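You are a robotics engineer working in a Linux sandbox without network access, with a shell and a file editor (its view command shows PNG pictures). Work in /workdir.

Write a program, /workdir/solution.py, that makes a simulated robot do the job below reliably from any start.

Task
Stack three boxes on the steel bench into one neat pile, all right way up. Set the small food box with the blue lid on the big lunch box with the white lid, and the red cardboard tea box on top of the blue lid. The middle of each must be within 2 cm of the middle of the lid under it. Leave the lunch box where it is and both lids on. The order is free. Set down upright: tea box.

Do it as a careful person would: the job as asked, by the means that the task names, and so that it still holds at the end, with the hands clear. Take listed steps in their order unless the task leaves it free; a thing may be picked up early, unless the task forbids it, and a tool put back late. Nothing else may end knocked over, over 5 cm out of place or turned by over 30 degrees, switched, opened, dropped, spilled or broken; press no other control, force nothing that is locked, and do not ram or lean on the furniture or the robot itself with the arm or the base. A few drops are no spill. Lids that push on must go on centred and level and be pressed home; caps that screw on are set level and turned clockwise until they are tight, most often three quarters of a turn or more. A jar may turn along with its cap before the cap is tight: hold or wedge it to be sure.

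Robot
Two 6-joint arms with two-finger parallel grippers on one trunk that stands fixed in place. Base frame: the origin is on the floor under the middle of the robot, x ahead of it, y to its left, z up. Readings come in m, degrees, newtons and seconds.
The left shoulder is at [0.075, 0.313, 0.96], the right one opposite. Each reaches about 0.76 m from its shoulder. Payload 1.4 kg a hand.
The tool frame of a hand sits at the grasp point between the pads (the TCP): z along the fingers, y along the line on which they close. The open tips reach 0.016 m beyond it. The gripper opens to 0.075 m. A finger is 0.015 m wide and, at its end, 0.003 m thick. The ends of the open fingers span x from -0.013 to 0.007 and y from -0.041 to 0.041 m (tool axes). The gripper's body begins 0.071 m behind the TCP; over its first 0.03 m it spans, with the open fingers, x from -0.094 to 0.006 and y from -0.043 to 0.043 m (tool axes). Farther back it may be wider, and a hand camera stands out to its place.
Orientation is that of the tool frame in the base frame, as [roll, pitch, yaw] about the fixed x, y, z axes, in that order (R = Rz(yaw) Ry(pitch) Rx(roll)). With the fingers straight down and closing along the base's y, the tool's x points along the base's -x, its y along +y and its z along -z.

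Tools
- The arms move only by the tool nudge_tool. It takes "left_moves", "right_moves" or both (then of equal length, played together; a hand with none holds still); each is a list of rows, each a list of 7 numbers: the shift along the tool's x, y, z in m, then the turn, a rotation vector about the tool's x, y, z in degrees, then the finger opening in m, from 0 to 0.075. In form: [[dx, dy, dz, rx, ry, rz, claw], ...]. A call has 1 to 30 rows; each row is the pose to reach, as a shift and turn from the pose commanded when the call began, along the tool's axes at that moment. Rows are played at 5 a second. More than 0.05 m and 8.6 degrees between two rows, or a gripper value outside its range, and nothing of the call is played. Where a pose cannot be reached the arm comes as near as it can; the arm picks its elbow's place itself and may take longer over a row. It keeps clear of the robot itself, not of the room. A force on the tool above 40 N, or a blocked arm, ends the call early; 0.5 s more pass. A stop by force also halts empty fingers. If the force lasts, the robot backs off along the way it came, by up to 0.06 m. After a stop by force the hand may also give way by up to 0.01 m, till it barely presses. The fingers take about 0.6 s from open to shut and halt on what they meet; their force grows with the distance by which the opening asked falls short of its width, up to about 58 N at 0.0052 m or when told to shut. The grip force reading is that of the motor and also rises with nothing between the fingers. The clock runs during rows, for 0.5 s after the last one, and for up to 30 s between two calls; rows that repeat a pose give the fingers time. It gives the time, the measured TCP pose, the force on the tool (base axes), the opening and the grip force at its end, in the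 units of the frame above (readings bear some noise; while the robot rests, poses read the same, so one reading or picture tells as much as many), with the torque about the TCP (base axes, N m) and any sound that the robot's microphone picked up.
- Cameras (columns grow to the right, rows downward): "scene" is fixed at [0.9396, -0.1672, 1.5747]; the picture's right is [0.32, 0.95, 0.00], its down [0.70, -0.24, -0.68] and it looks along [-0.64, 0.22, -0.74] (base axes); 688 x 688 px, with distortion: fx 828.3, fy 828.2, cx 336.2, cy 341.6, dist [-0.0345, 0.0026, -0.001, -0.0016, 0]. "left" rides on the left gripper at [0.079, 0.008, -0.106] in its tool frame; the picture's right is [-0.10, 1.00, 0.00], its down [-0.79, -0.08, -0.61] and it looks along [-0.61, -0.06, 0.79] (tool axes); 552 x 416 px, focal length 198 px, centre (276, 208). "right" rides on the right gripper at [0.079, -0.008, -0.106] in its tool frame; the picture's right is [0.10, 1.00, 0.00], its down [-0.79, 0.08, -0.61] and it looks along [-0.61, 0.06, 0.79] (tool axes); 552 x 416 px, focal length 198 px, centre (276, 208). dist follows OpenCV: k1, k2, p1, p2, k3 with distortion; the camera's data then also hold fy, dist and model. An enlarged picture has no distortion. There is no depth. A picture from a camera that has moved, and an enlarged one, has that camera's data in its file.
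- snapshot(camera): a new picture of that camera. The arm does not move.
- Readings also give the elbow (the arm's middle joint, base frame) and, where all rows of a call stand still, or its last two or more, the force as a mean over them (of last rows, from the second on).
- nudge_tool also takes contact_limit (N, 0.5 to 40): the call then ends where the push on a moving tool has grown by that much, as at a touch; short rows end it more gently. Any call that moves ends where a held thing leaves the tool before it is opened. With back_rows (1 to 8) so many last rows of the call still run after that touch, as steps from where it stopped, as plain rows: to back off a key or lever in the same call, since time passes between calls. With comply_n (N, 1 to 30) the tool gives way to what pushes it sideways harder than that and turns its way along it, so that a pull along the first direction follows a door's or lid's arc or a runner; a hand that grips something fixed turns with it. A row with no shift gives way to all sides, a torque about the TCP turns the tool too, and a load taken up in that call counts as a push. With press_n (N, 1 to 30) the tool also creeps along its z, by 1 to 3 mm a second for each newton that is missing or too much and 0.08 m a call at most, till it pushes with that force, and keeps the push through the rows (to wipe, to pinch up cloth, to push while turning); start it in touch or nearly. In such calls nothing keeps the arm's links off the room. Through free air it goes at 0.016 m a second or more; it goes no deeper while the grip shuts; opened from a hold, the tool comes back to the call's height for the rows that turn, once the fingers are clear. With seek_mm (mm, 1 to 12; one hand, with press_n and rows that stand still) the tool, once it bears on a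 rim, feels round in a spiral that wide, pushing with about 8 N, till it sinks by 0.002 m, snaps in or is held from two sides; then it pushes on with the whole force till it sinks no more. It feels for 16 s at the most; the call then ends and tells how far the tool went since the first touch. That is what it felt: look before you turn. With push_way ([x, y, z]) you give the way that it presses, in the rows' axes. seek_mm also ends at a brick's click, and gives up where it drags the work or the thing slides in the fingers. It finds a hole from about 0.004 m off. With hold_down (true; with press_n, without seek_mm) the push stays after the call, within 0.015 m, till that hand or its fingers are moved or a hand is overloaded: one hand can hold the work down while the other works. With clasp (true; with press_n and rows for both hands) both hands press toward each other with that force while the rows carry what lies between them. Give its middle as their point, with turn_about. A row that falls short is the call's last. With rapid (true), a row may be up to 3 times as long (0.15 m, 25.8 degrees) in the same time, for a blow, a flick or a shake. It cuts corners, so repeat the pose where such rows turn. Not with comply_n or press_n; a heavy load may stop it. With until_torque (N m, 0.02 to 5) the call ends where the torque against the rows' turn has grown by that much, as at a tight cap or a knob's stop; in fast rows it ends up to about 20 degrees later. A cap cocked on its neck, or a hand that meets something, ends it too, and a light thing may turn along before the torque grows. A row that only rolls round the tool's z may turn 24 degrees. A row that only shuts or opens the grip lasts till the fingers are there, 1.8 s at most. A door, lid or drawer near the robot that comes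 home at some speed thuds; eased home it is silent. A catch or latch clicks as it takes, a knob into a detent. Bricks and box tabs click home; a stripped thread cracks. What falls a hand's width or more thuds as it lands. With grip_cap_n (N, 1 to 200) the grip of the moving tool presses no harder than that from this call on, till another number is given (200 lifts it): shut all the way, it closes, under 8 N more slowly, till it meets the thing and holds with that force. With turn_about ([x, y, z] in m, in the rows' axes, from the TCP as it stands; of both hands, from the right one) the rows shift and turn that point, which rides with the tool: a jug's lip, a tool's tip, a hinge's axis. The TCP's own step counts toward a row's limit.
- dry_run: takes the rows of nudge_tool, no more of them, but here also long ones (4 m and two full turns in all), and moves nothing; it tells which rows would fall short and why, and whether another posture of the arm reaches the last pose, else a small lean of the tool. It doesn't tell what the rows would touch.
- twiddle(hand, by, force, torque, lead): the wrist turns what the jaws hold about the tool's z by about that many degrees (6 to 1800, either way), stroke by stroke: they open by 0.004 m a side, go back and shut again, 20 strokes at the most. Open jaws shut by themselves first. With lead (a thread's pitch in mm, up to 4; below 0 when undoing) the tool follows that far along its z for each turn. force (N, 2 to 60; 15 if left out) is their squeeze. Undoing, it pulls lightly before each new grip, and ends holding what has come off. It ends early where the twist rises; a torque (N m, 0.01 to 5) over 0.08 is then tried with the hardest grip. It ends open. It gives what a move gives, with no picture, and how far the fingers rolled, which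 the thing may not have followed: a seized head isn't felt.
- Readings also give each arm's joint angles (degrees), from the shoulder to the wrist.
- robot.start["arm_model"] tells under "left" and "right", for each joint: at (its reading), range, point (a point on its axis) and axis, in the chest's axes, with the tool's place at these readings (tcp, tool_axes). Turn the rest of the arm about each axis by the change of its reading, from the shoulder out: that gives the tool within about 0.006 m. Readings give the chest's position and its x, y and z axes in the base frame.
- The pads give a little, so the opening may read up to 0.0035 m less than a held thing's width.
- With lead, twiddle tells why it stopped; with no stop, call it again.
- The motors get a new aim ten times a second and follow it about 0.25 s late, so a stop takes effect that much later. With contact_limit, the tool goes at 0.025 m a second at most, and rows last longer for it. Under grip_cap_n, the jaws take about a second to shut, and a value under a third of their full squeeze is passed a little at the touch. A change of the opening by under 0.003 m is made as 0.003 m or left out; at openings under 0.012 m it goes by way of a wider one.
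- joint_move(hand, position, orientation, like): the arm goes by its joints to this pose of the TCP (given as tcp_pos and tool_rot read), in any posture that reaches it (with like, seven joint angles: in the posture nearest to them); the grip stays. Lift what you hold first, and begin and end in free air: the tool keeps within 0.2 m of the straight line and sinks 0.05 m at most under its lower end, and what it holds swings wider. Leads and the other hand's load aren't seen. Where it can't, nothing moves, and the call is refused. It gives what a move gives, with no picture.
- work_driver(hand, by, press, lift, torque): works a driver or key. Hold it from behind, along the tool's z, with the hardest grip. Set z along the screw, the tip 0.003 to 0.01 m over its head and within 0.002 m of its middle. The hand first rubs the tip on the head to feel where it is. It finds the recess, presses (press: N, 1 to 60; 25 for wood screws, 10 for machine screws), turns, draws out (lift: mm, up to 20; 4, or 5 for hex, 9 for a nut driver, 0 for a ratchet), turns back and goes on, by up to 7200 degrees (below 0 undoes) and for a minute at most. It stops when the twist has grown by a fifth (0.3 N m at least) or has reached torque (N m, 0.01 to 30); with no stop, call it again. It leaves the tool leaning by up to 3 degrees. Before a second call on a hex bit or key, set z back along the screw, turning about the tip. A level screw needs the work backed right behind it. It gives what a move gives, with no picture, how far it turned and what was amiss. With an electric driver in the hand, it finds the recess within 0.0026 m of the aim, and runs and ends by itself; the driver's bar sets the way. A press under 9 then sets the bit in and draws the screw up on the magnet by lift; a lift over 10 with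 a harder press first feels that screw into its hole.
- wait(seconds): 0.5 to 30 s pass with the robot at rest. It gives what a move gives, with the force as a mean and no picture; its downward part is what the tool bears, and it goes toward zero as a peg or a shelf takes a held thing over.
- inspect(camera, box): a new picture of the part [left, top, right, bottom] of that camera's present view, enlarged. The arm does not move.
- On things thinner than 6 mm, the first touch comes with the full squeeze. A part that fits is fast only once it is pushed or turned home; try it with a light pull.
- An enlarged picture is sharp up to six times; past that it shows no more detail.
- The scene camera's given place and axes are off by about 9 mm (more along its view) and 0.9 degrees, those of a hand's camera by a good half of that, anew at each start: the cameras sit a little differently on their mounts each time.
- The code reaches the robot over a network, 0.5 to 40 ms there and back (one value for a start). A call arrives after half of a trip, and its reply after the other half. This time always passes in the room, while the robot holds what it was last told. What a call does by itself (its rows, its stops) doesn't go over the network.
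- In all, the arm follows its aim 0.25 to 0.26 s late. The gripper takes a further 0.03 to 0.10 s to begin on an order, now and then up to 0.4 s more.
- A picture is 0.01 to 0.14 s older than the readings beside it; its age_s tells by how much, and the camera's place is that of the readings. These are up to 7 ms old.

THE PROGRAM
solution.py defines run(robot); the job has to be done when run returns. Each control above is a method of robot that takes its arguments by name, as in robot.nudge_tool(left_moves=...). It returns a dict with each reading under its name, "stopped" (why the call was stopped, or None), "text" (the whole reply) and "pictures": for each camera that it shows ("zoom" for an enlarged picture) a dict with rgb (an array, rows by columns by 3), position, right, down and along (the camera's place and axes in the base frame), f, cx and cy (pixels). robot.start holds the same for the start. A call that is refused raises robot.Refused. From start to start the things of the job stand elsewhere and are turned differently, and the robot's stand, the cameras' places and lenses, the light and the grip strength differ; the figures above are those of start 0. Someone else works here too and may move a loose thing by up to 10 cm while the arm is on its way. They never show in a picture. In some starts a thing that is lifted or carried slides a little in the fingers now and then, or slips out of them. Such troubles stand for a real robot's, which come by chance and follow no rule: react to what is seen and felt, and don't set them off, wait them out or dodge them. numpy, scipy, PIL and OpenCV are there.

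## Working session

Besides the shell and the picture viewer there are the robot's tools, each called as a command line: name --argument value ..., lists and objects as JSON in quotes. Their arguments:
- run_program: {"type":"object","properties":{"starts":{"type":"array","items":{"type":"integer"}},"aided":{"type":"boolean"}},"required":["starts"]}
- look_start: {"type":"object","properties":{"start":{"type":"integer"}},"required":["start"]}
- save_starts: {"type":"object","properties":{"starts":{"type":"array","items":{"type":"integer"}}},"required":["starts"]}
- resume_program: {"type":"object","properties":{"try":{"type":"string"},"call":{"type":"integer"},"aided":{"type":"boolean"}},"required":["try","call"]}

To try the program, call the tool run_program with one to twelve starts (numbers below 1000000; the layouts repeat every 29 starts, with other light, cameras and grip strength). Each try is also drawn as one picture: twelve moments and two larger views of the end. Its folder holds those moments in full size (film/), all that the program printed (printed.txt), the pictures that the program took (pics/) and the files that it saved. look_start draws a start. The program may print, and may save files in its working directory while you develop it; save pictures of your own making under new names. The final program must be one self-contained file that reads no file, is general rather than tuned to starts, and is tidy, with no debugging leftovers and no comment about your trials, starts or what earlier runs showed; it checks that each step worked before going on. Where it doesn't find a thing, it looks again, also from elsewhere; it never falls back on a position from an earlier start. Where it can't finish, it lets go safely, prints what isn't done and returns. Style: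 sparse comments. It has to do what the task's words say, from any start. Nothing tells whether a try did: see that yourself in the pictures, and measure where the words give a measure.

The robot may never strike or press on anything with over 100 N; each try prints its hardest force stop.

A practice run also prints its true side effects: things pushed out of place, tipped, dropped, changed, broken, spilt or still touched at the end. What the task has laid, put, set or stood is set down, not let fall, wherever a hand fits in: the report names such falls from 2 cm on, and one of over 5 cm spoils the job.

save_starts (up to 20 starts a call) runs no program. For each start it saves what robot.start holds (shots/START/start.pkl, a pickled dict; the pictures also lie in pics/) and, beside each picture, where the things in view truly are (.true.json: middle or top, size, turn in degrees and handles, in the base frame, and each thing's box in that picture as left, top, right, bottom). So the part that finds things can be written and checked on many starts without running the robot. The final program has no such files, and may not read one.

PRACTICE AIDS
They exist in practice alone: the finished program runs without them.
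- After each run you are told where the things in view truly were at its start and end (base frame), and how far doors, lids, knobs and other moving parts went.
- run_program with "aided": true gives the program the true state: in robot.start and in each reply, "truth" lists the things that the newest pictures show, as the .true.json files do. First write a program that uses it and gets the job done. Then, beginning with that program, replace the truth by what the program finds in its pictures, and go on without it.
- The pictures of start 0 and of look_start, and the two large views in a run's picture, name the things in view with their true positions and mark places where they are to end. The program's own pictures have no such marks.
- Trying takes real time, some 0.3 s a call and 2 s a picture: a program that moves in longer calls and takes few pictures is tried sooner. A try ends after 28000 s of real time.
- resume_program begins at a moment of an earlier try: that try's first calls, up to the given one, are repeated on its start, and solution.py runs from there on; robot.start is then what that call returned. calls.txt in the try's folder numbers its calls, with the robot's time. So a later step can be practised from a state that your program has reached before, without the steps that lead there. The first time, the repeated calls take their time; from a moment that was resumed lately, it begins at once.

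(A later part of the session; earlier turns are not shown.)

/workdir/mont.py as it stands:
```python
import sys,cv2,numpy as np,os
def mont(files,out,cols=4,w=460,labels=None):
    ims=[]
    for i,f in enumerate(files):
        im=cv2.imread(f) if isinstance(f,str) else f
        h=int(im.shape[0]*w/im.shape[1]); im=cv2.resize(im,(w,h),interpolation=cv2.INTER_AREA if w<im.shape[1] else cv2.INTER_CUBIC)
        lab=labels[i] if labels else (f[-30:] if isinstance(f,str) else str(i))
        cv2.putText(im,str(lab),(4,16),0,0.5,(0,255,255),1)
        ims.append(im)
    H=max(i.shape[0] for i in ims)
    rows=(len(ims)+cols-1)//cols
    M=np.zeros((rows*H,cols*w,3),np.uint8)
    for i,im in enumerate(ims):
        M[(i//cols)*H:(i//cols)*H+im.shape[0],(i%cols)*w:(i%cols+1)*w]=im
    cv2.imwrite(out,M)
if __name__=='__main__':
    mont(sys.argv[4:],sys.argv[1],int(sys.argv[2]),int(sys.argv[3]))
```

View /workdir/v/m1.png

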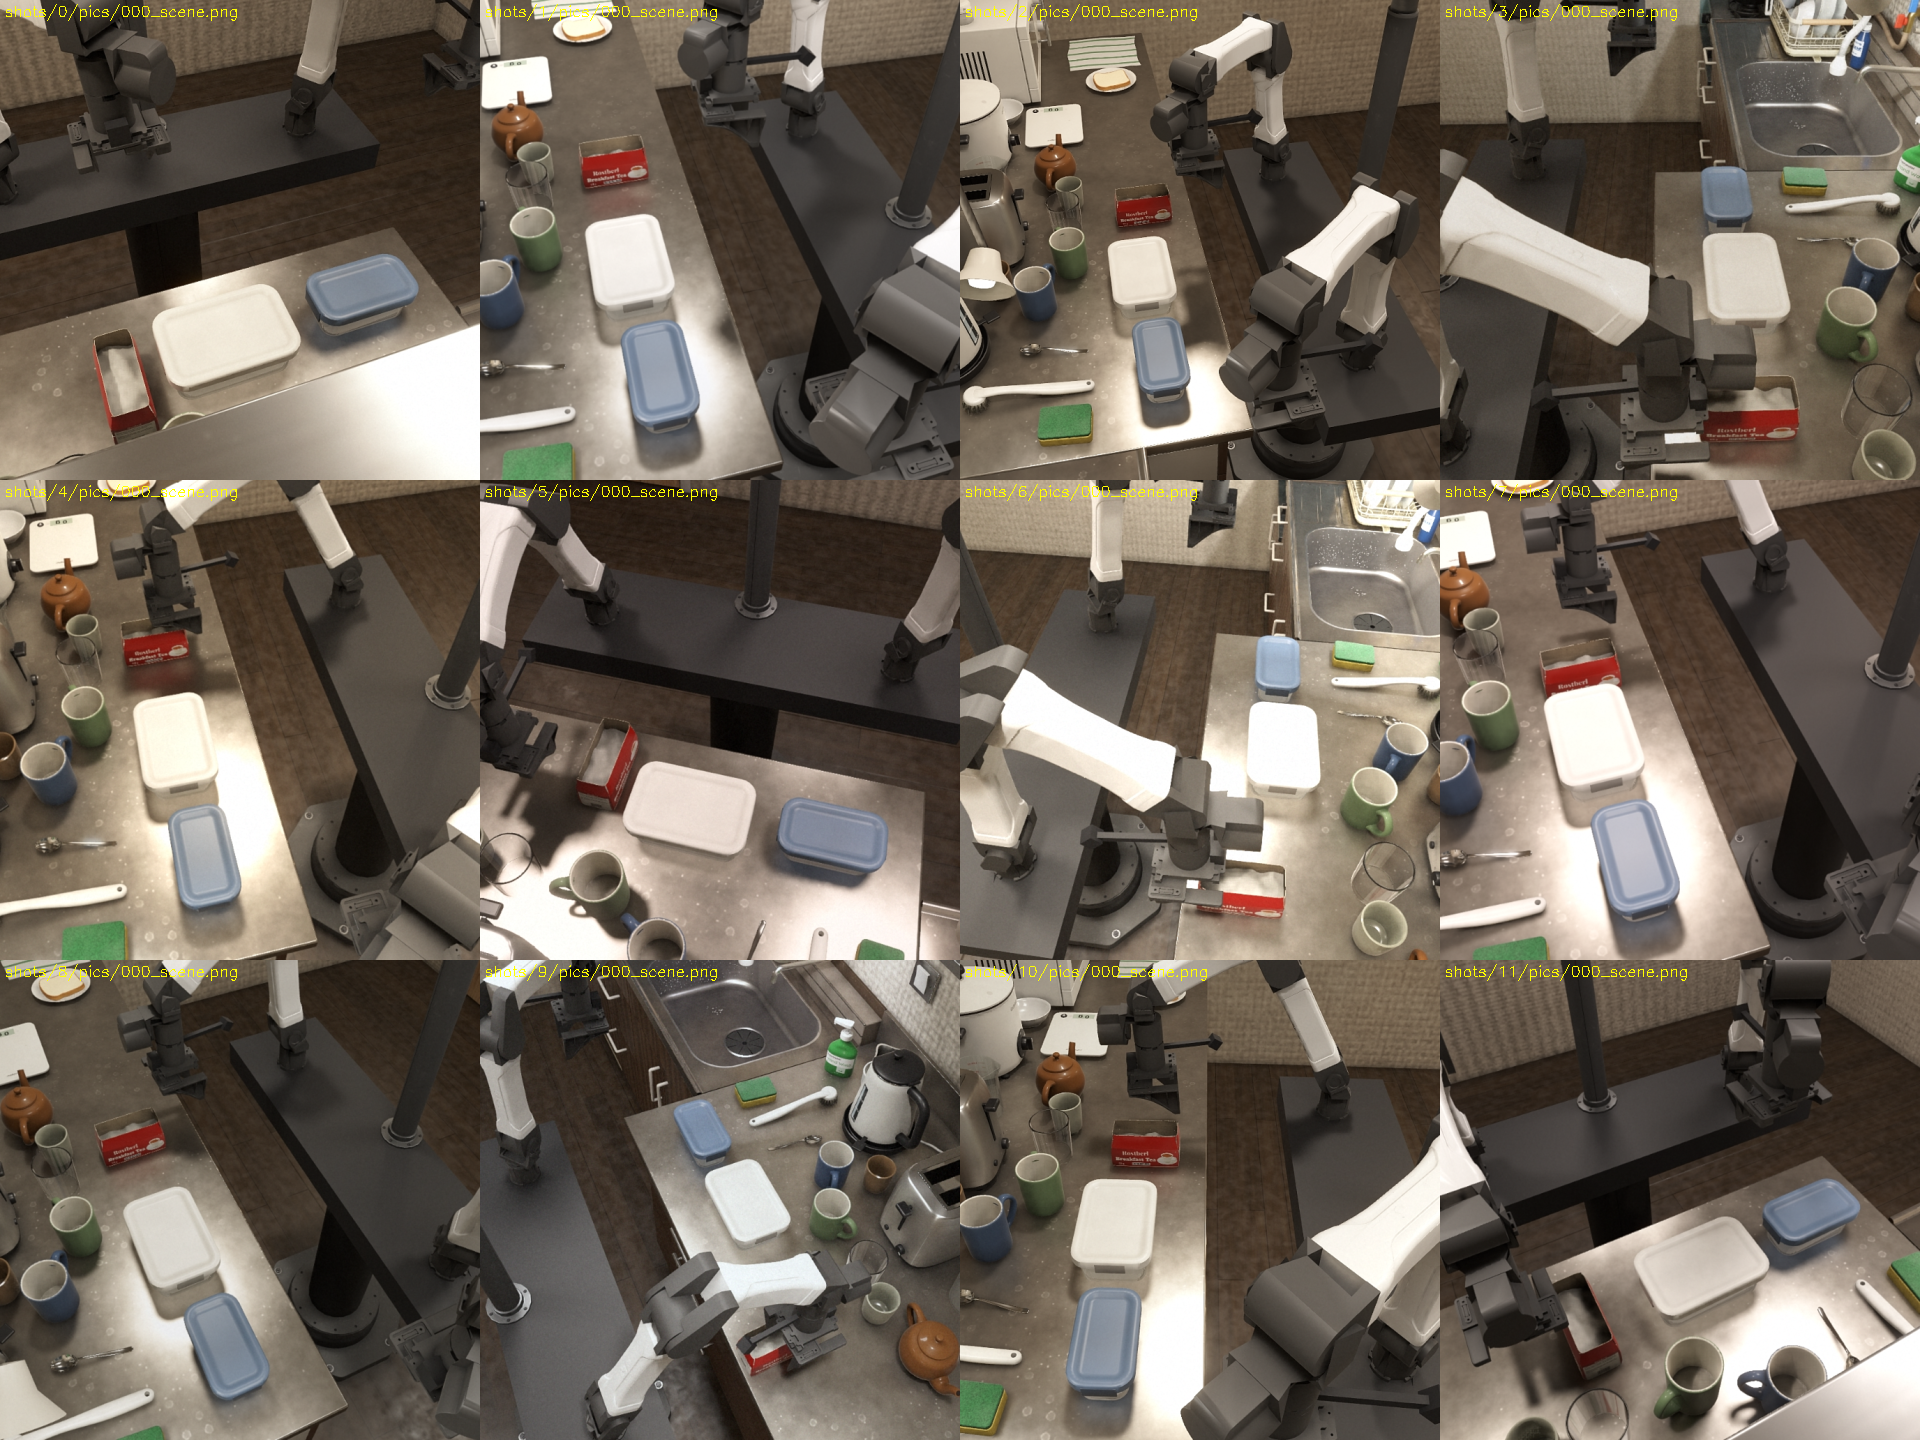

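View /workdir/v/m2.png

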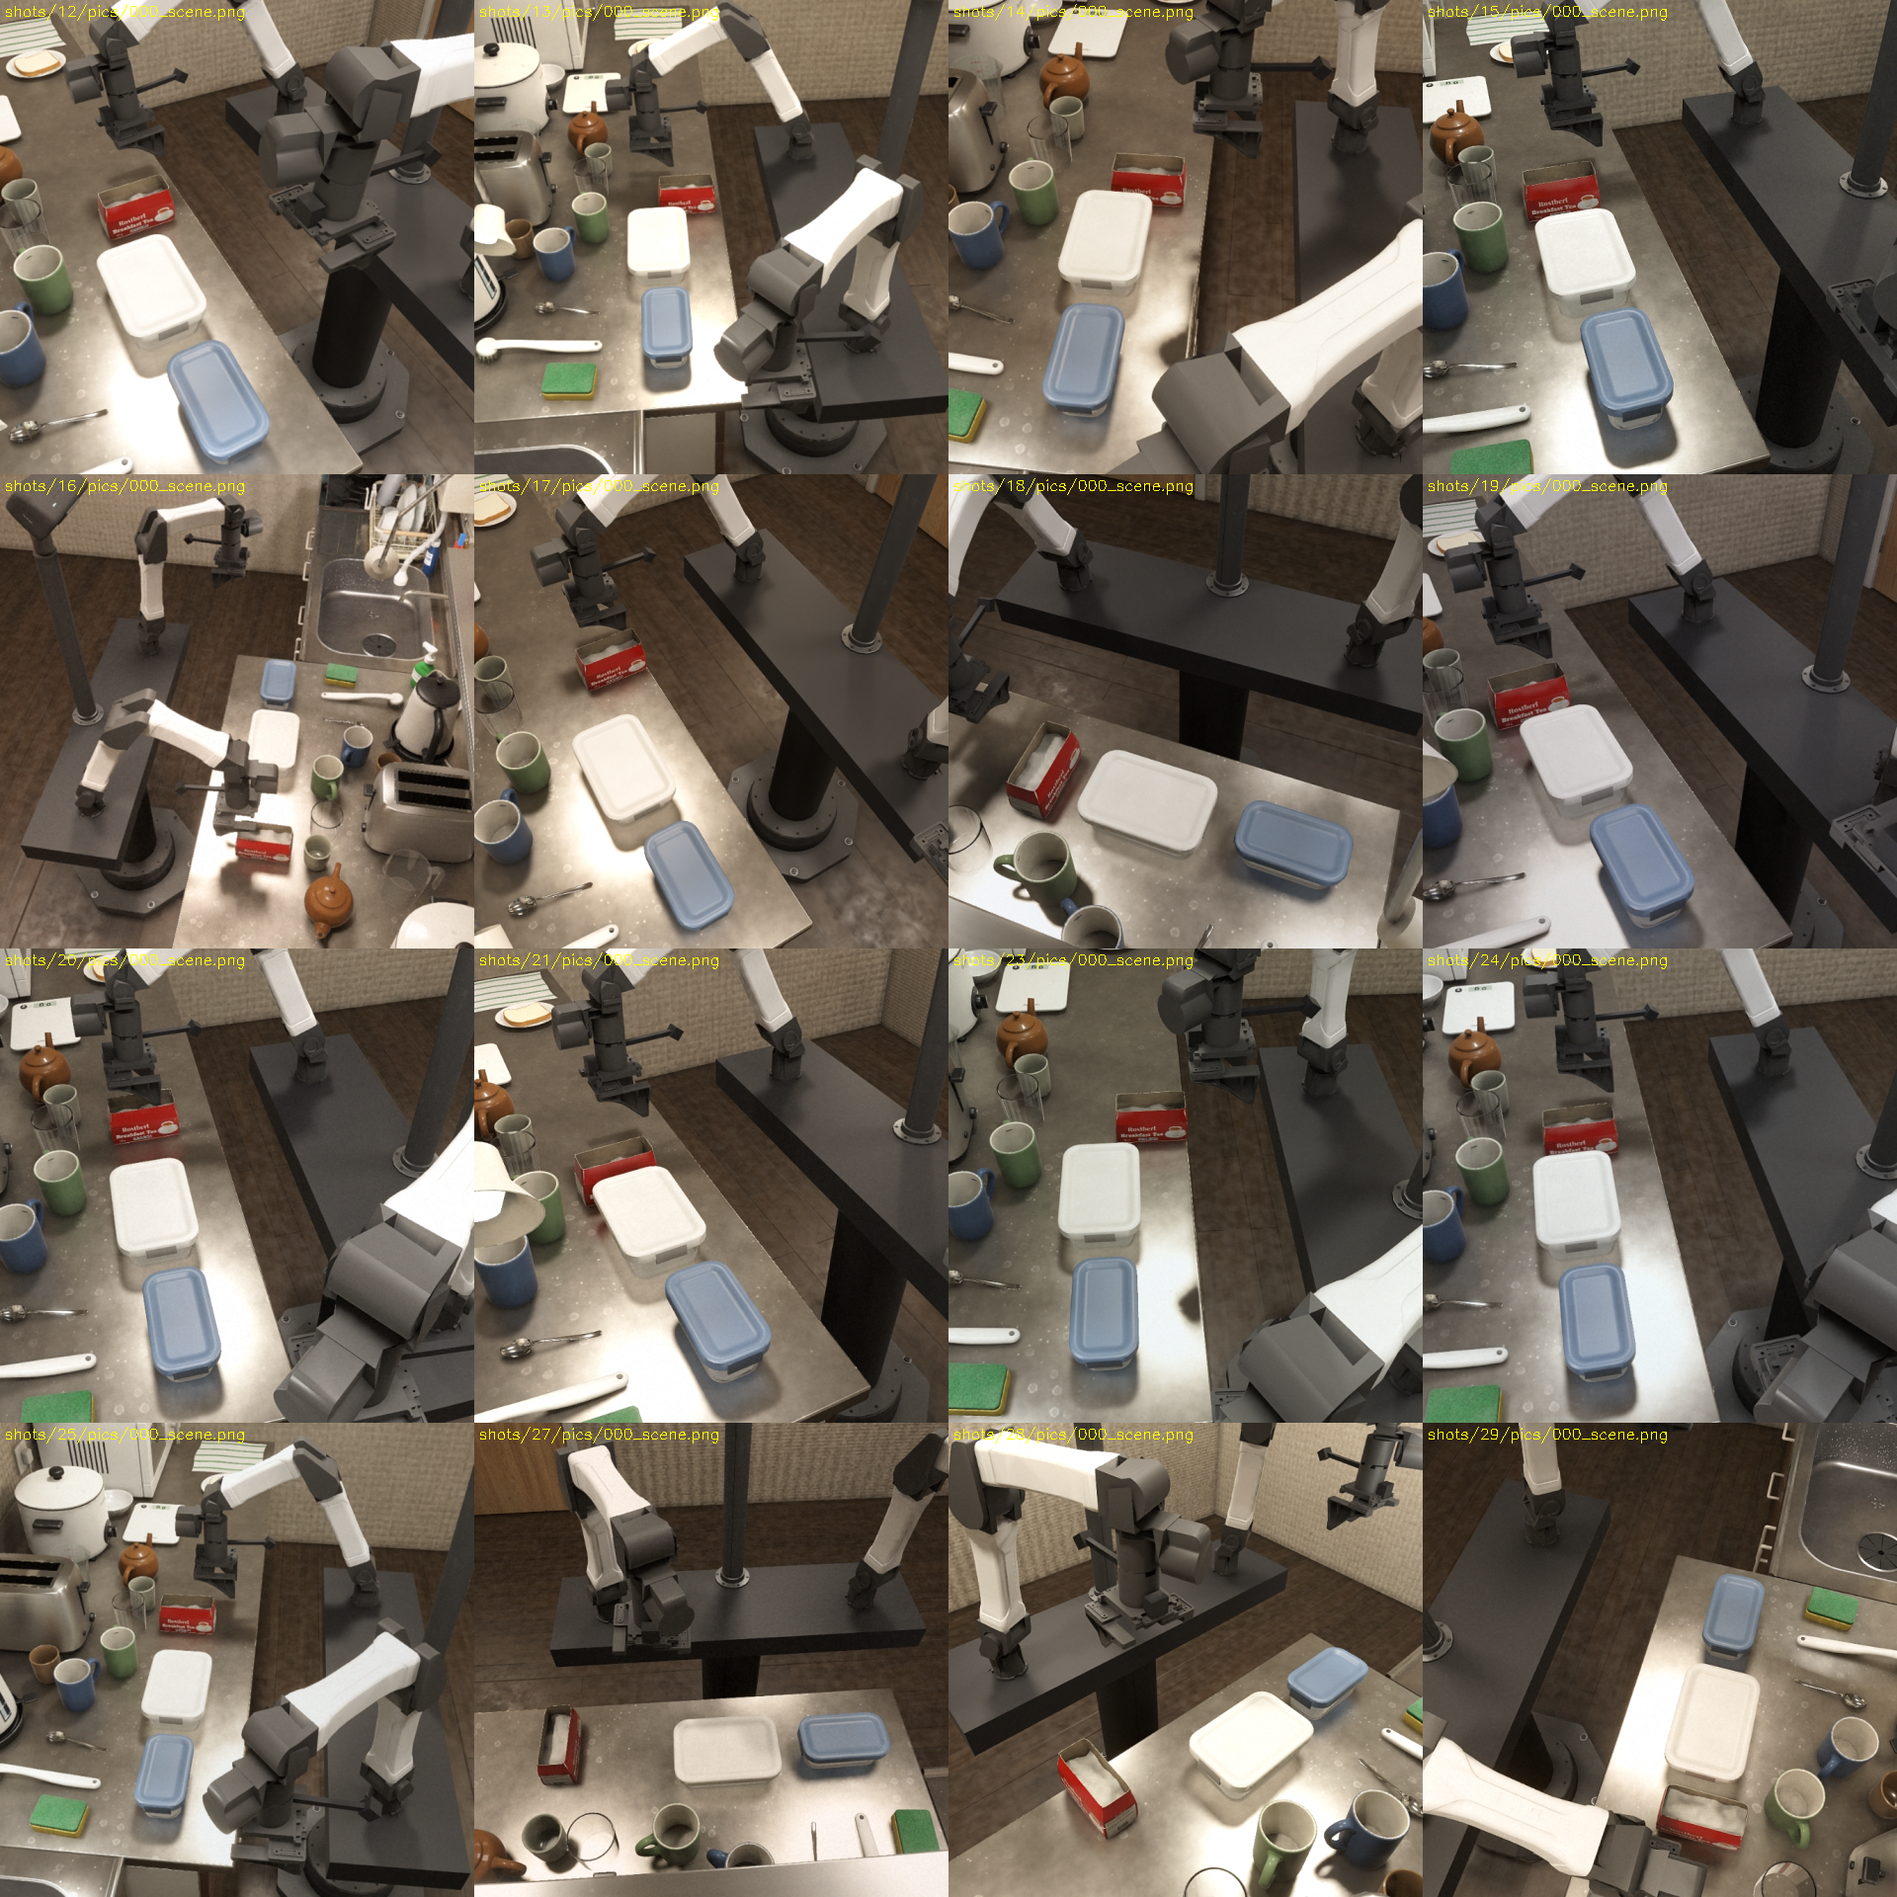

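```bash
cd /workdir && cat > kin.py <<'E'
import numpy as np
from scipy.spatial.transform import Rotation as Rot
from scipy.optimize import least_squares
def rpy(r): return Rot.from_euler('xyz',r,degrees=True).as_matrix()
def to_rpy(R): return Rot.from_matrix(R).as_euler('xyz',degrees=True)
def frame(z,y):
    z=np.array(z,float);z/=np.linalg.norm(z);y=np.array(y,float);y-=z*(y@z);y/=np.linalg.norm(y)
    return np.column_stack([np.cross(y,z),y,z])
class Model:
    def __init__(s,start,hand):
        m=start['arm_model'][hand]
        s.at=np.array(m['at']);s.ax=np.array(m['axis']);s.pt=np.array(m['point']);s.rg=np.array(m['range'])
        s.p0=np.array(m['tcp']);s.R0=np.array(m['tool_axes']).T
        s.cp=np.array(start['chest position']);s.cR=np.array(start['chest axes']).T
        s.J=[0,1,3,4,5,6]
    def fk(s,q,pts=False):
        R=np.eye(3);t=np.zeros(3);P=[];A=[]
        for j in s.J:
            P.append(s.cp+s.cR@(R@s.pt[j]+t));A.append(s.cR@R@s.ax[j])
            a=s.ax[j]/np.linalg.norm(s.ax[j])
            r=Rot.from_rotvec(a*np.radians(q[j]-s.at[j])).as_matrix()
            t=R@(s.pt[j]-r@s.pt[j])+t;R=R@r
        p=s.cp+s.cR@(R@s.p0+t);Rt=s.cR@R@s.R0
        return (p,Rt,np.array(P),np.array(A)) if pts else (p,Rt)
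    def ik(s,p,R,q0=None):
        q=np.array(s.at if q0 is None else q0,float)
        lo,hi=s.rg[s.J,0],s.rg[s.J,1]
        def f(x):
            q[s.J]=x;pp,RR=s.fk(q)
            return np.r_[pp-p,0.2*Rot.from_matrix(RR@R.T).as_rotvec()]
        r=least_squares(f,np.clip(q[s.J],lo+1e-3,hi-1e-3),bounds=(lo,hi))
        q[s.J]=r.x
        return q.copy(),np.linalg.norm(r.fun)
E
cat > solution.py <<'E'
import numpy as np
from scipy.spatial.transform import Rotation as Rot
def to_rpy(R): return [float(v) for v in Rot.from_matrix(R).as_euler('xyz',degrees=True)]
def frame(z,y):
    z=np.array(z,float);z/=np.linalg.norm(z);y=np.array(y,float);y-=z*(y@z);y/=np.linalg.norm(y)
    return np.column_stack([np.cross(y,z),y,z])
def run(robot):
    tr={t['name']:t for t in robot.start['truth']}
    print([m for m in dir(robot) if not m.startswith('_')])
    b=tr['food box']['box']
    r=robot.inspect(camera='scene',box=[430,345,610,505])
    print(r['text'], r.keys(), {k:v for k,v in r['pictures']['zoom'].items() if k!='rgb'}, r['pictures']['zoom']['rgb'].shape)
    r=robot.inspect(camera='scene',box=[90,460,280,650])
    r=robot.joint_move(hand='left',position=[0.40,0.42,0.93],orientation=to_rpy(frame([0,0,-1],[0.8,0.6,0])))
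    print(r['text'])
    r=robot.snapshot(camera='left')
    r=robot.nudge_tool(left_moves=[[0,0,0.02,0,0,0,0.075],[0,0,0.04,0,0,0,0.04],[0,0,0.06,0,0,0,0.0],[0,0,0.08,0,0,0,0.0]])
    print(r['text'], r.get('pictures',{}).keys())
    r=robot.snapshot(camera='left')
    r=robot.snapshot(camera='scene')
E
```

```text
(no output)
```

run_program --starts '[0]' --aided true

```text
start 0: the program crashed; ended at 0 s after 0 calls; force stops 0; side effects: none; picture: runs/003_start0/film.png
truly, at the start (base frame, m): food box middle [0.48, 0.22, 0.83], turned -90.0 degrees; lid middle [0.49, -0.01, 0.861], turned -90.0 degrees; tea box middle [0.509, -0.169, 0.839], turned 0.0 degrees; lid middle [0.48, 0.22, 0.859], turned -90.0 degrees; lunch box middle [0.49, -0.01, 0.831], turned -90.0 degrees; mug middle [0.65, -0.125, 0.847], turned -70.0 degrees
truly, at the end (base frame, m): food box middle [0.48, 0.22, 0.83], turned -90.0 degrees; lid middle [0.49, -0.01, 0.861], turned -90.0 degrees; tea box middle [0.509, -0.169, 0.839], turned 0.0 degrees; lid middle [0.48, 0.22, 0.859], turned -90.0 degrees; lunch box middle [0.49, -0.01, 0.831], turned -90.0 degrees; mug middle [0.65, -0.125, 0.847], turned -70.0 degrees
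['Refused', 'start']
Traceback (most recent call last):
  File "solution.py", line 10, in run
    b=tr['food box']['box']
      ~~~~~~~~~~~~~~^^^^^^^
KeyError: 'box'
```

```bash
cd /workdir && ls . runs && sed -i "/b=tr\['food box'\]/d" solution.py && sed -i "s/^    print(\[m for m in dir.*/    print(robot.start['truth'][:2])/" solution.py && cat solution.py
```

```text
.:
kin.py
mont.py
pics
runs
shots
show_truth.py
solution.py
start0
v

runs:
003_start0
import numpy as np
from scipy.spatial.transform import Rotation as Rot
def to_rpy(R): return [float(v) for v in Rot.from_matrix(R).as_euler('xyz',degrees=True)]
def frame(z,y):
    z=np.array(z,float);z/=np.linalg.norm(z);y=np.array(y,float);y-=z*(y@z);y/=np.linalg.norm(y)
    return np.column_stack([np.cross(y,z),y,z])
def run(robot):
    tr={t['name']:t for t in robot.start['truth']}
    print(robot.start['truth'][:2])
    r=robot.inspect(camera='scene',box=[430,345,610,505])
    print(r['text'], r.keys(), {k:v for k,v in r['pictures']['zoom'].items() if k!='rgb'}, r['pictures']['zoom']['rgb'].shape)
    r=robot.inspect(camera='scene',box=[90,460,280,650])
    r=robot.joint_move(hand='left',position=[0.40,0.42,0.93],orientation=to_rpy(frame([0,0,-1],[0.8,0.6,0])))
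    print(r['text'])
    r=robot.snapshot(camera='left')
    r=robot.nudge_tool(left_moves=[[0,0,0.02,0,0,0,0.075],[0,0,0.04,0,0,0,0.04],[0,0,0.06,0,0,0,0.0],[0,0,0.08,0,0,0,0.0]])
    print(r['text'], r.get('pictures',{}).keys())
    r=robot.snapshot(camera='left')
    r=robot.snapshot(camera='scene')
```

run_program --starts '[0]' --aided true

```text
start 0: the program ran to its end; ended at 3 s after 7 calls; force stops 0; side effects: none; picture: runs/004_start0/film.png
truly, at the start (base frame, m): food box middle [0.48, 0.22, 0.83], turned -90.0 degrees; lid middle [0.49, -0.01, 0.861], turned -90.0 degrees; tea box middle [0.509, -0.169, 0.839], turned 0.0 degrees; lid middle [0.48, 0.22, 0.859], turned -90.0 degrees; lunch box middle [0.49, -0.01, 0.831], turned -90.0 degrees; mug middle [0.65, -0.125, 0.847], turned -70.0 degrees
truly, at the end (base frame, m): food box middle [0.48, 0.22, 0.83], turned -90.0 degrees; lid middle [0.49, -0.01, 0.861], turned -90.0 degrees; tea box middle [0.509, -0.169, 0.839], turned 0.0 degrees; lid middle [0.48, 0.22, 0.859], turned -90.0 degrees; sponge middle [0.67, 0.315, 0.816]; lunch box middle [0.49, -0.01, 0.831], turned -90.0 degrees; dish brush middle [0.74, 0.23, 0.82], turned 0.0 degrees; mug middle [0.65, -0.125, 0.847], turned -70.0 degrees
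[{'name': 'food box', 'centre': [0.48, 0.22, 0.83], 'size': [0.162, 0.09, 0.061], 'yaw': -90.0, 'tilt': 0, 'foot_top_z': [0.8, 0.861]}, {'name': 'lid', 'centre': [0.49, -0.01, 0.861], 'size': [0.2, 0.135, 0.017], 'yaw': -90.0, 'tilt': 0, 'foot_top_z': [0.853, 0.87]}]
3.78 times; it has an f, cx and cy of its own dict_keys(['stopped', 'text', '3.78 times; it has an f, cx and cy of its own', 'truth', 'pictures']) {'position': array([ 0.9396, -0.1672,  1.5747]), 'right': array([0.3249, 0.9458, 0.    ]), 'down': array([ 0.6963, -0.2392, -0.6768]), 'along': array([-0.6401,  0.2199, -0.7362]), 'f': 3131.4, 'cx': -354.9, 'cy': 26.3, 'age_s': 0.086} (688, 688, 3)
time_s: 1.1
left_tcp_pos: [0.399, 0.4203, 0.9321]
left_tool_rot: [179.7, 0.1, 127.2]
left_wrist_force: [-7.6, -0.2, -2.0]
left_ft_torque: [-0.04, -0.07, -0.04]
left_width: 0.075
left_finger_force: 0.0
left_joint angles: [-13.2, 23.1, 0.0, 87.5, 69.0, 90.0, -65.9]
left_elbow: [0.1811, 0.328, 1.2031]
right_tcp_pos: [0.2532, -0.1032, 1.0305]
right_tool_rot: [-179.3, -0.1, -179.8]
right_wrist_force: [0.5, 0.0, 0.3]
right_ft_torque: [0.02, -0.05, -0.03]
right_width: 0.075
right_finger_force: 0.1
right_joint angles: [40.0, 9.5, 0.0, 82.8, 88.3, 90.5, 39.8]
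right_elbow: [0.1089, -0.2589, 1.22]
chest position: [-0.0002, -0.0001, 0.96]
chest axes: [[1.0, -0.0001, 0.0], [0.0001, 1.0, 0.0], [0.0, 0.0, 1.0]]
time_s: 2.5
left_tcp_pos: [0.4012, 0.4204, 0.8552]
left_tool_rot: [179.4, 0.4, 126.9]
left_wrist_force: [0.2, 0.4, 2.2]
left_ft_torque: [-0.02, 0.08, 0.01]
left_width: 0.0
left_finger_force: 44.1
left_joint angles: [-13.1, 27.6, 0.0, 99.0, 52.7, 89.9, -66.2]
left_elbow: [0.1989, 0.332, 1.194]
right_tcp_pos: [0.2529, -0.1029, 1.0305]
right_tool_rot: [-179.3, -0.1, -179.7]
right_wrist_force: [-0.8, 0.4, 0.2]
right_ft_torque: [-0.04, -0.02, 0.02]
right_width: 0.075
right_finger_force: 0.1
right_joint angles: [40.1, 9.5, 0.0, 82.8, 88.3, 90.5, 39.8]
right_elbow: [0.1089, -0.2589, 1.22]
left joints allow a turn about the tool's z of: [50.0, -190.0]
chest position: [-0.0002, -0.0, 0.96]
chest axes: [[1.0, 0.0, 0.0], [0.0, 1.0, 0.0], [0.0, 0.0, 1.0]] dict_keys([])
```

```bash
cd /workdir && ls runs/004_start0 runs/004_start0/pics runs/004_start0/film; cat runs/004_start0/calls.txt | cut -c1-200; python3 mont.py v/a.png 2 688 $(ls runs/004_start0/pics/*zoom*.png) $(ls runs/004_start0/pics/*left*.png | tail -2)
```

```text
runs/004_start0:
calls.txt
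film
film.png
pics
printed.txt
solution.py

runs/004_start0/film:
00_0s.png
01_0s.png
02_0s.png
03_3s.png
04_3s.png
05_3s.png
06_3s.png
07_3s.png
08_3s.png
09_3s.png
10_3s.png
11_3s.png

runs/004_start0/pics:
000_left.json
000_left.png
000_right.json
000_right.png
000_scene.json
000_scene.png
001_zoom.json
001_zoom.png
002_zoom.json
002_zoom.png
004_left.json
004_left.png
006_left.json
006_left.png
007_scene.json
007_scene.png
1 0.1 s inspect
2 0.1 s inspect
3 1.1 s joint_move
4 1.1 s snapshot
5 2.5 s nudge_tool
6 2.5 s snapshot
7 2.5 s snapshot
```

View /workdir/v/a.png

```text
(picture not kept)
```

```bash
cd /workdir && cat > t1.py <<'E'
import pickle,numpy as np
from kin import *
st=pickle.load(open('shots/0/start.pkl','rb'))
L=Model(st,'left');Rm=Model(st,'right')
np.set_printoptions(precision=3,suppress=True,linewidth=150)
def t(M,p,z,y):
    R=frame(z,y);q,e=M.ik(np.array(p),R);_,_,P,_=M.fk(q,True)
    print(p,np.round(z,2),'x',R[:,0],'q',np.round(q),'err %.4f'%e,'cam',np.array(p)+R@[0.079,0,-0.106],'wrist',P[3])
t(L,[0.33,0.22,0.83],[0.5,0,-0.86],[0,1,0])
t(L,[0.33,0.22,0.83],[0.7,0,-0.7],[0,1,0])
t(L,[0.33,0.22,0.80],[0.7,0,-0.7],[0,1,0])
t(L,[0.38,0.22,0.83],[0.8,0,-0.6],[0,1,0])
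t(L,[0.38,0.22,0.83],[0.9,0,-0.4],[0,1,0])
t(L,[0.48,0.34,0.84],[0,-0.7,-0.7],[1,0,0])
t(L,[0.48,0.34,0.84],[0,-0.86,-0.5],[1,0,0])
t(L,[0.48,0.34,0.84],[0,-0.96,-0.25],[1,0,0])
t(L,[0.48,0.34,0.84],[0,-0.86,-0.5],[-1,0,0])
E
python3 t1.py
```

```text
[0.33, 0.22, 0.83] [ 0.5   0.   -0.86] x [-0.865  0.    -0.503] q [ 20.  -2.   0. 146.   7. 100.  17.] err 0.0000 cam [0.208 0.22  0.882] wrist [0.251 0.232 1.061]
[0.33, 0.22, 0.83] [ 0.7  0.  -0.7] x [-0.707  0.    -0.707] q [ 24.  -8.   0. 160. -14. 106.  17.] err 0.0000 cam [0.199 0.22  0.849] wrist [0.198 0.24  1.033]
[0.33, 0.22, 0.8] [ 0.7  0.  -0.7] x [-0.707  0.    -0.707] q [ 24.   2.   0. 163. -27. 106.  17.] err 0.0000 cam [0.199 0.22  0.819] wrist [0.198 0.24  1.003]
[0.38, 0.22, 0.83] [ 0.8  0.  -0.6] x [-0.6  0.  -0.8] q [ 21.   3.   0. 158. -32. 106.  13.] err 0.0000 cam [0.248 0.22  0.83 ] wrist [0.219 0.24  1.011]
[0.38, 0.22, 0.83] [ 0.9  0.  -0.4] x [-0.406  0.    -0.914] q [ 23.  14.   0. 168. -66. 111.  10.] err 0.0000 cam [0.251 0.22  0.801] wrist [0.185 0.246 0.97 ]
[0.48, 0.34, 0.84] [ 0.  -0.7 -0.7] x [ 0.     0.707 -0.707] q [ -17.   49.    0.   72.   75.   47. -113.] err 0.0000 cam [0.48  0.471 0.859] wrist [0.5   0.432 1.06 ]
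[0.48, 0.34, 0.84] [ 0.   -0.86 -0.5 ] x [ 0.     0.503 -0.865] q [ -20.   54.    0.   68.   82.   36. -118.] err 0.0170 cam [0.48  0.471 0.825] wrist [0.505 0.46  1.035]
[0.48, 0.34, 0.84] [ 0.   -0.96 -0.25] x [ 0.     0.252 -0.968] q [ -22.   56.    0.   70.   81.   25. -118.] err 0.0470 cam [0.48  0.462 0.79 ] wrist [0.499 0.473 1.009]
[0.48, 0.34, 0.84] [ 0.   -0.86 -0.5 ] x [ 0.    -0.503  0.865] q [-26.  71.   0.  55.  88.  39.  48.] err 0.0068 cam [0.48  0.392 0.962] wrist [0.511 0.521 0.948]
```

```bash
cd /workdir && cat > solution.py <<'E'
import numpy as np
from scipy.spatial.transform import Rotation as Rot
def to_rpy(R): return [float(v) for v in Rot.from_matrix(R).as_euler('xyz',degrees=True)]
def frame(z,y):
    z=np.array(z,float);z/=np.linalg.norm(z);y=np.array(y,float);y-=z*(y@z);y/=np.linalg.norm(y)
    return np.column_stack([np.cross(y,z),y,z])
def run(robot):
    def go(p,z,y):
        r=robot.joint_move(hand='left',position=p,orientation=to_rpy(frame(z,y)))
        print(r['left_tcp_pos'],r['left_tool_rot'],r['stopped'])
    go([0.48,0.36,0.95],[0,-0.7,-0.7],[1,0,0])
    go([0.48,0.345,0.83],[0,-0.72,-0.7],[1,0,0])
    robot.snapshot(camera='left')
    robot.inspect(camera='left',box=[196,120,356,250])
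    go([0.48,0.36,0.95],[0,-0.7,-0.7],[1,0,0])
    go([0.38,0.28,0.95],[0.8,0,-0.6],[0,1,0])
    go([0.385,0.27,0.835],[0.8,0,-0.6],[0,1,0])
    robot.snapshot(camera='left')
    robot.inspect(camera='left',box=[196,140,356,270])
    robot.inspect(camera='scene',box=[380,200,680,500])
E
```

```text
(no output)
```

run_program --starts '[0]' --aided true

```text
start 0: the program crashed; ended at 0 s after 1 calls; force stops 0; side effects: none; picture: runs/005_start0/film.png
truly, at the start (base frame, m): food box middle [0.48, 0.22, 0.83], turned -90.0 degrees; lid middle [0.49, -0.01, 0.861], turned -90.0 degrees; tea box middle [0.509, -0.169, 0.839], turned 0.0 degrees; lid middle [0.48, 0.22, 0.859], turned -90.0 degrees; lunch box middle [0.49, -0.01, 0.831], turned -90.0 degrees; mug middle [0.65, -0.125, 0.847], turned -70.0 degrees
truly, at the end (base frame, m): food box middle [0.48, 0.22, 0.83], turned -90.0 degrees; lid middle [0.49, -0.01, 0.861], turned -90.0 degrees; tea box middle [0.509, -0.169, 0.839], turned 0.0 degrees; lid middle [0.48, 0.22, 0.859], turned -90.0 degrees; lunch box middle [0.49, -0.01, 0.831], turned -90.0 degrees; mug middle [0.65, -0.125, 0.847], turned -70.0 degrees
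Traceback (most recent call last):
  File "solution.py", line 11, in run
    go([0.48,0.36,0.95],[0,-0.7,-0.7],[1,0,0])
    ~~^^^^^^^^^^^^^^^^^^^^^^^^^^^^^^^^^^^^^^^^
  File "solution.py", line 9, in go
    r=robot.joint_move(hand='left',position=p,orientation=to_rpy(frame(z,y)))
Refused: it found no way there; nothing moved
```

```bash
cd /workdir && d=$(ls -d runs/* | tail -1); ls $d/pics; python3 mont.py v/a.png 2 700 $(ls $d/pics/*zoom*.png)  $(ls $d/pics/*left*.png | tail -1)
```

```text
000_left.json
000_left.png
000_right.json
000_right.png
000_scene.json
000_scene.pngls: cannot access 'runs/005_start0/pics/*zoom*.png': No such file or directory
```

View /workdir/v/a.png

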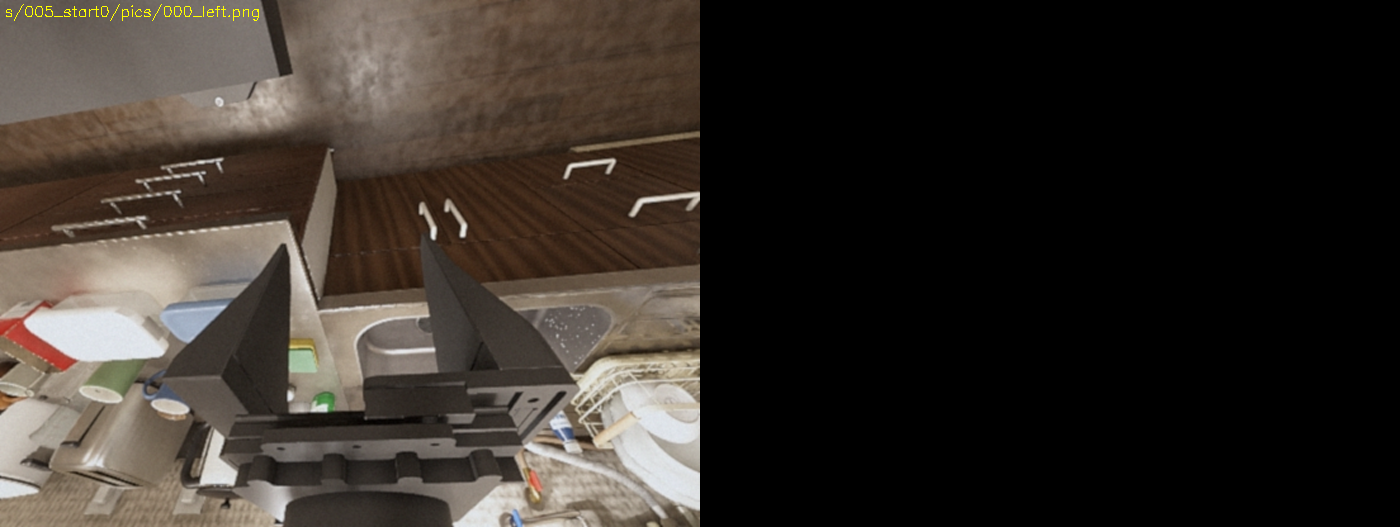

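```bash
cd /workdir && cat > base.py <<'E'
import numpy as np
from scipy.spatial.transform import Rotation as Rot
np.set_printoptions(precision=4,suppress=True,linewidth=170)
def rpy(r): return Rot.from_euler('xyz',r,degrees=True).as_matrix()
def to_rpy(R): return [float(v) for v in Rot.from_matrix(R).as_euler('xyz',degrees=True)]
def frame(z,y):
    z=np.array(z,float);z/=np.linalg.norm(z);y=np.array(y,float);y-=z*(y@z);y/=np.linalg.norm(y)
    return np.column_stack([np.cross(y,z),y,z])
def rotv(v): return Rot.from_rotvec(v,degrees=True).as_matrix()
class Bot:
    def __init__(s,robot):
        s.r=robot;s.st=robot.start;s.claw={h:float(s.st[h+'_width']) for h in('left','right')}
    def pose(s,h): return np.array(s.st[h+'_tcp_pos']),rpy(s.st[h+'_tool_rot'])
    def move(s,goals,step=0.03,turn=7,hold=1,tag='',**kw):
        plan={};n=1
        for h,g in goals.items():
            p0,R0=s.pose(h);p,R,c=(list(g)+[None,None])[:3]
            d=np.zeros(3) if p is None else R0.T@(np.array(p)-p0)
            w=np.zeros(3) if R is None else Rot.from_matrix(R0.T@R).as_rotvec(degrees=True)
            if c is not None: s.claw[h]=c
            plan[h]=(d,w);n=max(n,int(np.ceil(np.linalg.norm(d)/step)),int(np.ceil(np.linalg.norm(w)/turn)))
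        n=min(n,30-hold)
        args={h+'_moves':[[*map(float,d*min(1,i/n)),*map(float,w*min(1,i/n)),s.claw[h]] for i in range(1,n+hold+1)] for h,(d,w) in plan.items()}
        s.st=s.r.nudge_tool(**args,**kw);s.log(tag,goals);return s.st
    def log(s,tag,hs):
        st=s.st
        for h in hs: print('%-8s'%tag,h[0],st['time_s'],st[h+'_tcp_pos'],st[h+'_tool_rot'],'F',st[h+'_wrist_force'],'w',st[h+'_width'],st[h+'_finger_force'],'q',[round(v) for v in st[h+'_joint angles']],st['stopped'] or '')
E
cat > exp.py <<'E'
def run(robot):
    b=Bot(robot)
    b.move({'left':([0.45,0.37,0.90],frame([0,-0.5,-0.86],[1,0,0]))})
    b.move({'left':([0.48,0.345,0.83],frame([0,-0.72,-0.7],[1,0,0]))})
    robot.snapshot(camera='left')
    robot.inspect(camera='left',box=[196,120,356,250])
    b.move({'left':([0.42,0.37,0.92],frame([0,-0.5,-0.86],[1,0,0]))})
    b.move({'left':([0.36,0.28,0.92],frame([0.8,0,-0.6],[0,1,0]))})
    b.move({'left':([0.385,0.27,0.835],frame([0.8,0,-0.6],[0,1,0]))})
    robot.snapshot(camera='left')
    robot.inspect(camera='left',box=[196,140,356,270])
    robot.inspect(camera='scene',box=[380,200,680,500])
    print(robot.dry_run(left_moves=[[0,0,-0.05,0,0,0,0.075],[0,0,0.8,0,0,0,0.075]]))
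E
cat base.py exp.py > solution.py
```

```text
(no output)
```

run_program --starts '[0]' --aided true

```text
start 0: the program ran to its end; ended at 12 s after 11 calls; force stops 0; side effects: none; picture: runs/006_start0/film.png
truly, at the start (base frame, m): food box middle [0.48, 0.22, 0.83], turned -90.0 degrees; lid middle [0.49, -0.01, 0.861], turned -90.0 degrees; tea box middle [0.509, -0.169, 0.839], turned 0.0 degrees; lid middle [0.48, 0.22, 0.859], turned -90.0 degrees; lunch box middle [0.49, -0.01, 0.831], turned -90.0 degrees; mug middle [0.65, -0.125, 0.847], turned -70.0 degrees
truly, at the end (base frame, m): food box middle [0.48, 0.22, 0.83], turned -90.0 degrees; lid middle [0.49, -0.01, 0.861], turned -90.0 degrees; tea box middle [0.509, -0.169, 0.839], turned 0.0 degrees; lid middle [0.48, 0.22, 0.859], turned -90.0 degrees; sponge middle [0.67, 0.315, 0.816]; lunch box middle [0.49, -0.01, 0.831], turned -90.0 degrees; dish brush middle [0.74, 0.23, 0.82], turned 0.0 degrees; top bench unit drawer middle [0.647, -0.022, 0.688], slid to 0.0 (shut 0.0, open 0.605); mug middle [0.71, -0.01, 0.847], turned -120.0 degrees; mug middle [0.65, -0.125, 0.847], turned -70.0 degrees
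truly, parts that move: top bench unit drawer slides from 0 (shut) to 605 (open) mm: 0 at the start, 0 to 0 on the way, 0 at the end; soap dispenser pump slides from 0 (shut) to 13 (open) mm: -0 at the start, -0 to -0 on the way, -0 at the end; kettle switch turns from 0 (shut) to 14 (open) degrees: 0 at the start, 0 to 0 on the way, 0 at the end
9, 0.9011] [179.7, 29.8, 90.1] F [-6.3, -0.9, -1.1] w 0.075 0.0 q [-17, 34, 0, 79, 76, 62, -109] 
         l 4.9 [0.4792, 0.343, 0.8317] [-179.9, 45.7, 89.6] F [-6.3, -3.2, 0.4] w 0.075 0.1 q [-17, 50, 0, 72, 75, 47, -115] 
         l 6.5 [0.4234, 0.3687, 0.9151] [-179.9, 31.0, 90.1] F [4.3, 1.8, 0.5] w 0.075 0.0 q [-18, 29, 0, 84, 78, 61, -110] 
         l 10.2 [0.359, 0.2817, 0.9222] [179.2, 52.6, 179.4] F [2.0, 1.2, 2.8] w 0.075 0.1 q [6, -27, 0, 152, 2, 95, 3] 
         l 11.8 [0.387, 0.2703, 0.8375] [-179.5, 53.8, -179.7] F [-0.5, 1.0, 2.9] w 0.075 0.0 q [8, 0, 0, 160, -33, 96, 5] 
{'stopped': None, 'text': 'left hand would fall short: row 2 (row 2: the arm is stretched; short by 0.379 m and 0.0 degrees; no clear posture reaches the last pose from here)', 'left hand would fall short': 'row 2 (row 2: the arm is stretched; short by 0.379 m and 0.0 degrees; no clear posture reaches the last pose from here)', 'truth': [{'name': 'food box', 'centre': [0.48, 0.22, 0.83], 'size': [0.162, 0.09, 0.061], 'yaw': -90.0, 'tilt': 0, 'foot_top_z': [0.8, 0.861]}, {'name': 'lid', 'centre': [0.49, -0.01, 0.861], 'size': [0.2, 0.135, 0.017], 'yaw': -90.0, 'tilt': 0, 'foot_top_z': [0.853, 0.87]}, {'name': 'tea box', 'centre': [0.509, -0.169, 0.839], 'size': [0.14, 0.066, 0.078], 'yaw': 0.0, 'tilt': 0, 'foot_top_z': [0.8, 0.878]}, {'name': 'lid', 'centre': [0.48, 0.22, 0.859], 'size': [0.17, 0.098, 0.017], 'yaw': -90.0, 'tilt': 0, 'foot_top_z':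 [0.851, 0.868]}, {'name': 'sponge', 'centre': [0.67, 0.315, 0.816], 'corners': [[0.717, 0.341, 0.803], [0.628, 0.349, 0.803], [0.623, 0.289, 0.803], [0.712, 0.281, 0.817]], 'top_z': 0.832}, {'name': 'lunch box', 'centre': [0.49, -0.01, 0.831], 'size': [0.192, 0.127, 0.063], 'yaw': -90.0, 'tilt': 0, 'foot_top_z': [0.8, 0.863]}, {'name': 'dish brush', 'centre': [0.74, 0.23, 0.82], 'size': [0.25, 0.05, 0.039], 'yaw': 0.0, 'tilt': 0, 'foot_top_z': [0.8, 0.839], 'handles': [[0.675, 0.229, 0.813]]}, {'name': 'top bench unit drawer', 'centre': [0.647, -0.022, 0.688], 'handles': [[0.34, -0.022, 0.705]], 'moves': 'slides', 'axis': [-1.0, 0.0, 0.0], 'now': 0.0, 'shut_open': [0.0, 0.605]}, {'name': 'mug', 'centre': [0.71, -0.01, 0.847], 'size': [0.116, 0.078, 0.095], 'yaw': -120.0, 'tilt': 0, 'foot_top_z': [0.8, 0.895], 'handles': [[0.683, -0.057, 0.855]]}, {'name': 'mug', 'centre': [0.65, -0.125, 0.847], 'size': [0.116, 0.078, 0.095], 'yaw': -70.0, 'tilt': 0, 'foot_top_z': [0.8, 0.895], 'handles': [[0.668, -0.176, 0.855]]}], 'pictures': {}}
```

```bash
cd /workdir && d=$(ls -d runs/* | tail -1); python3 mont.py v/a.png 2 700 $(ls $d/pics/*zoom*.png)  $(ls $d/pics/*left*.png | tail -1)
```

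```text
(no output)
```

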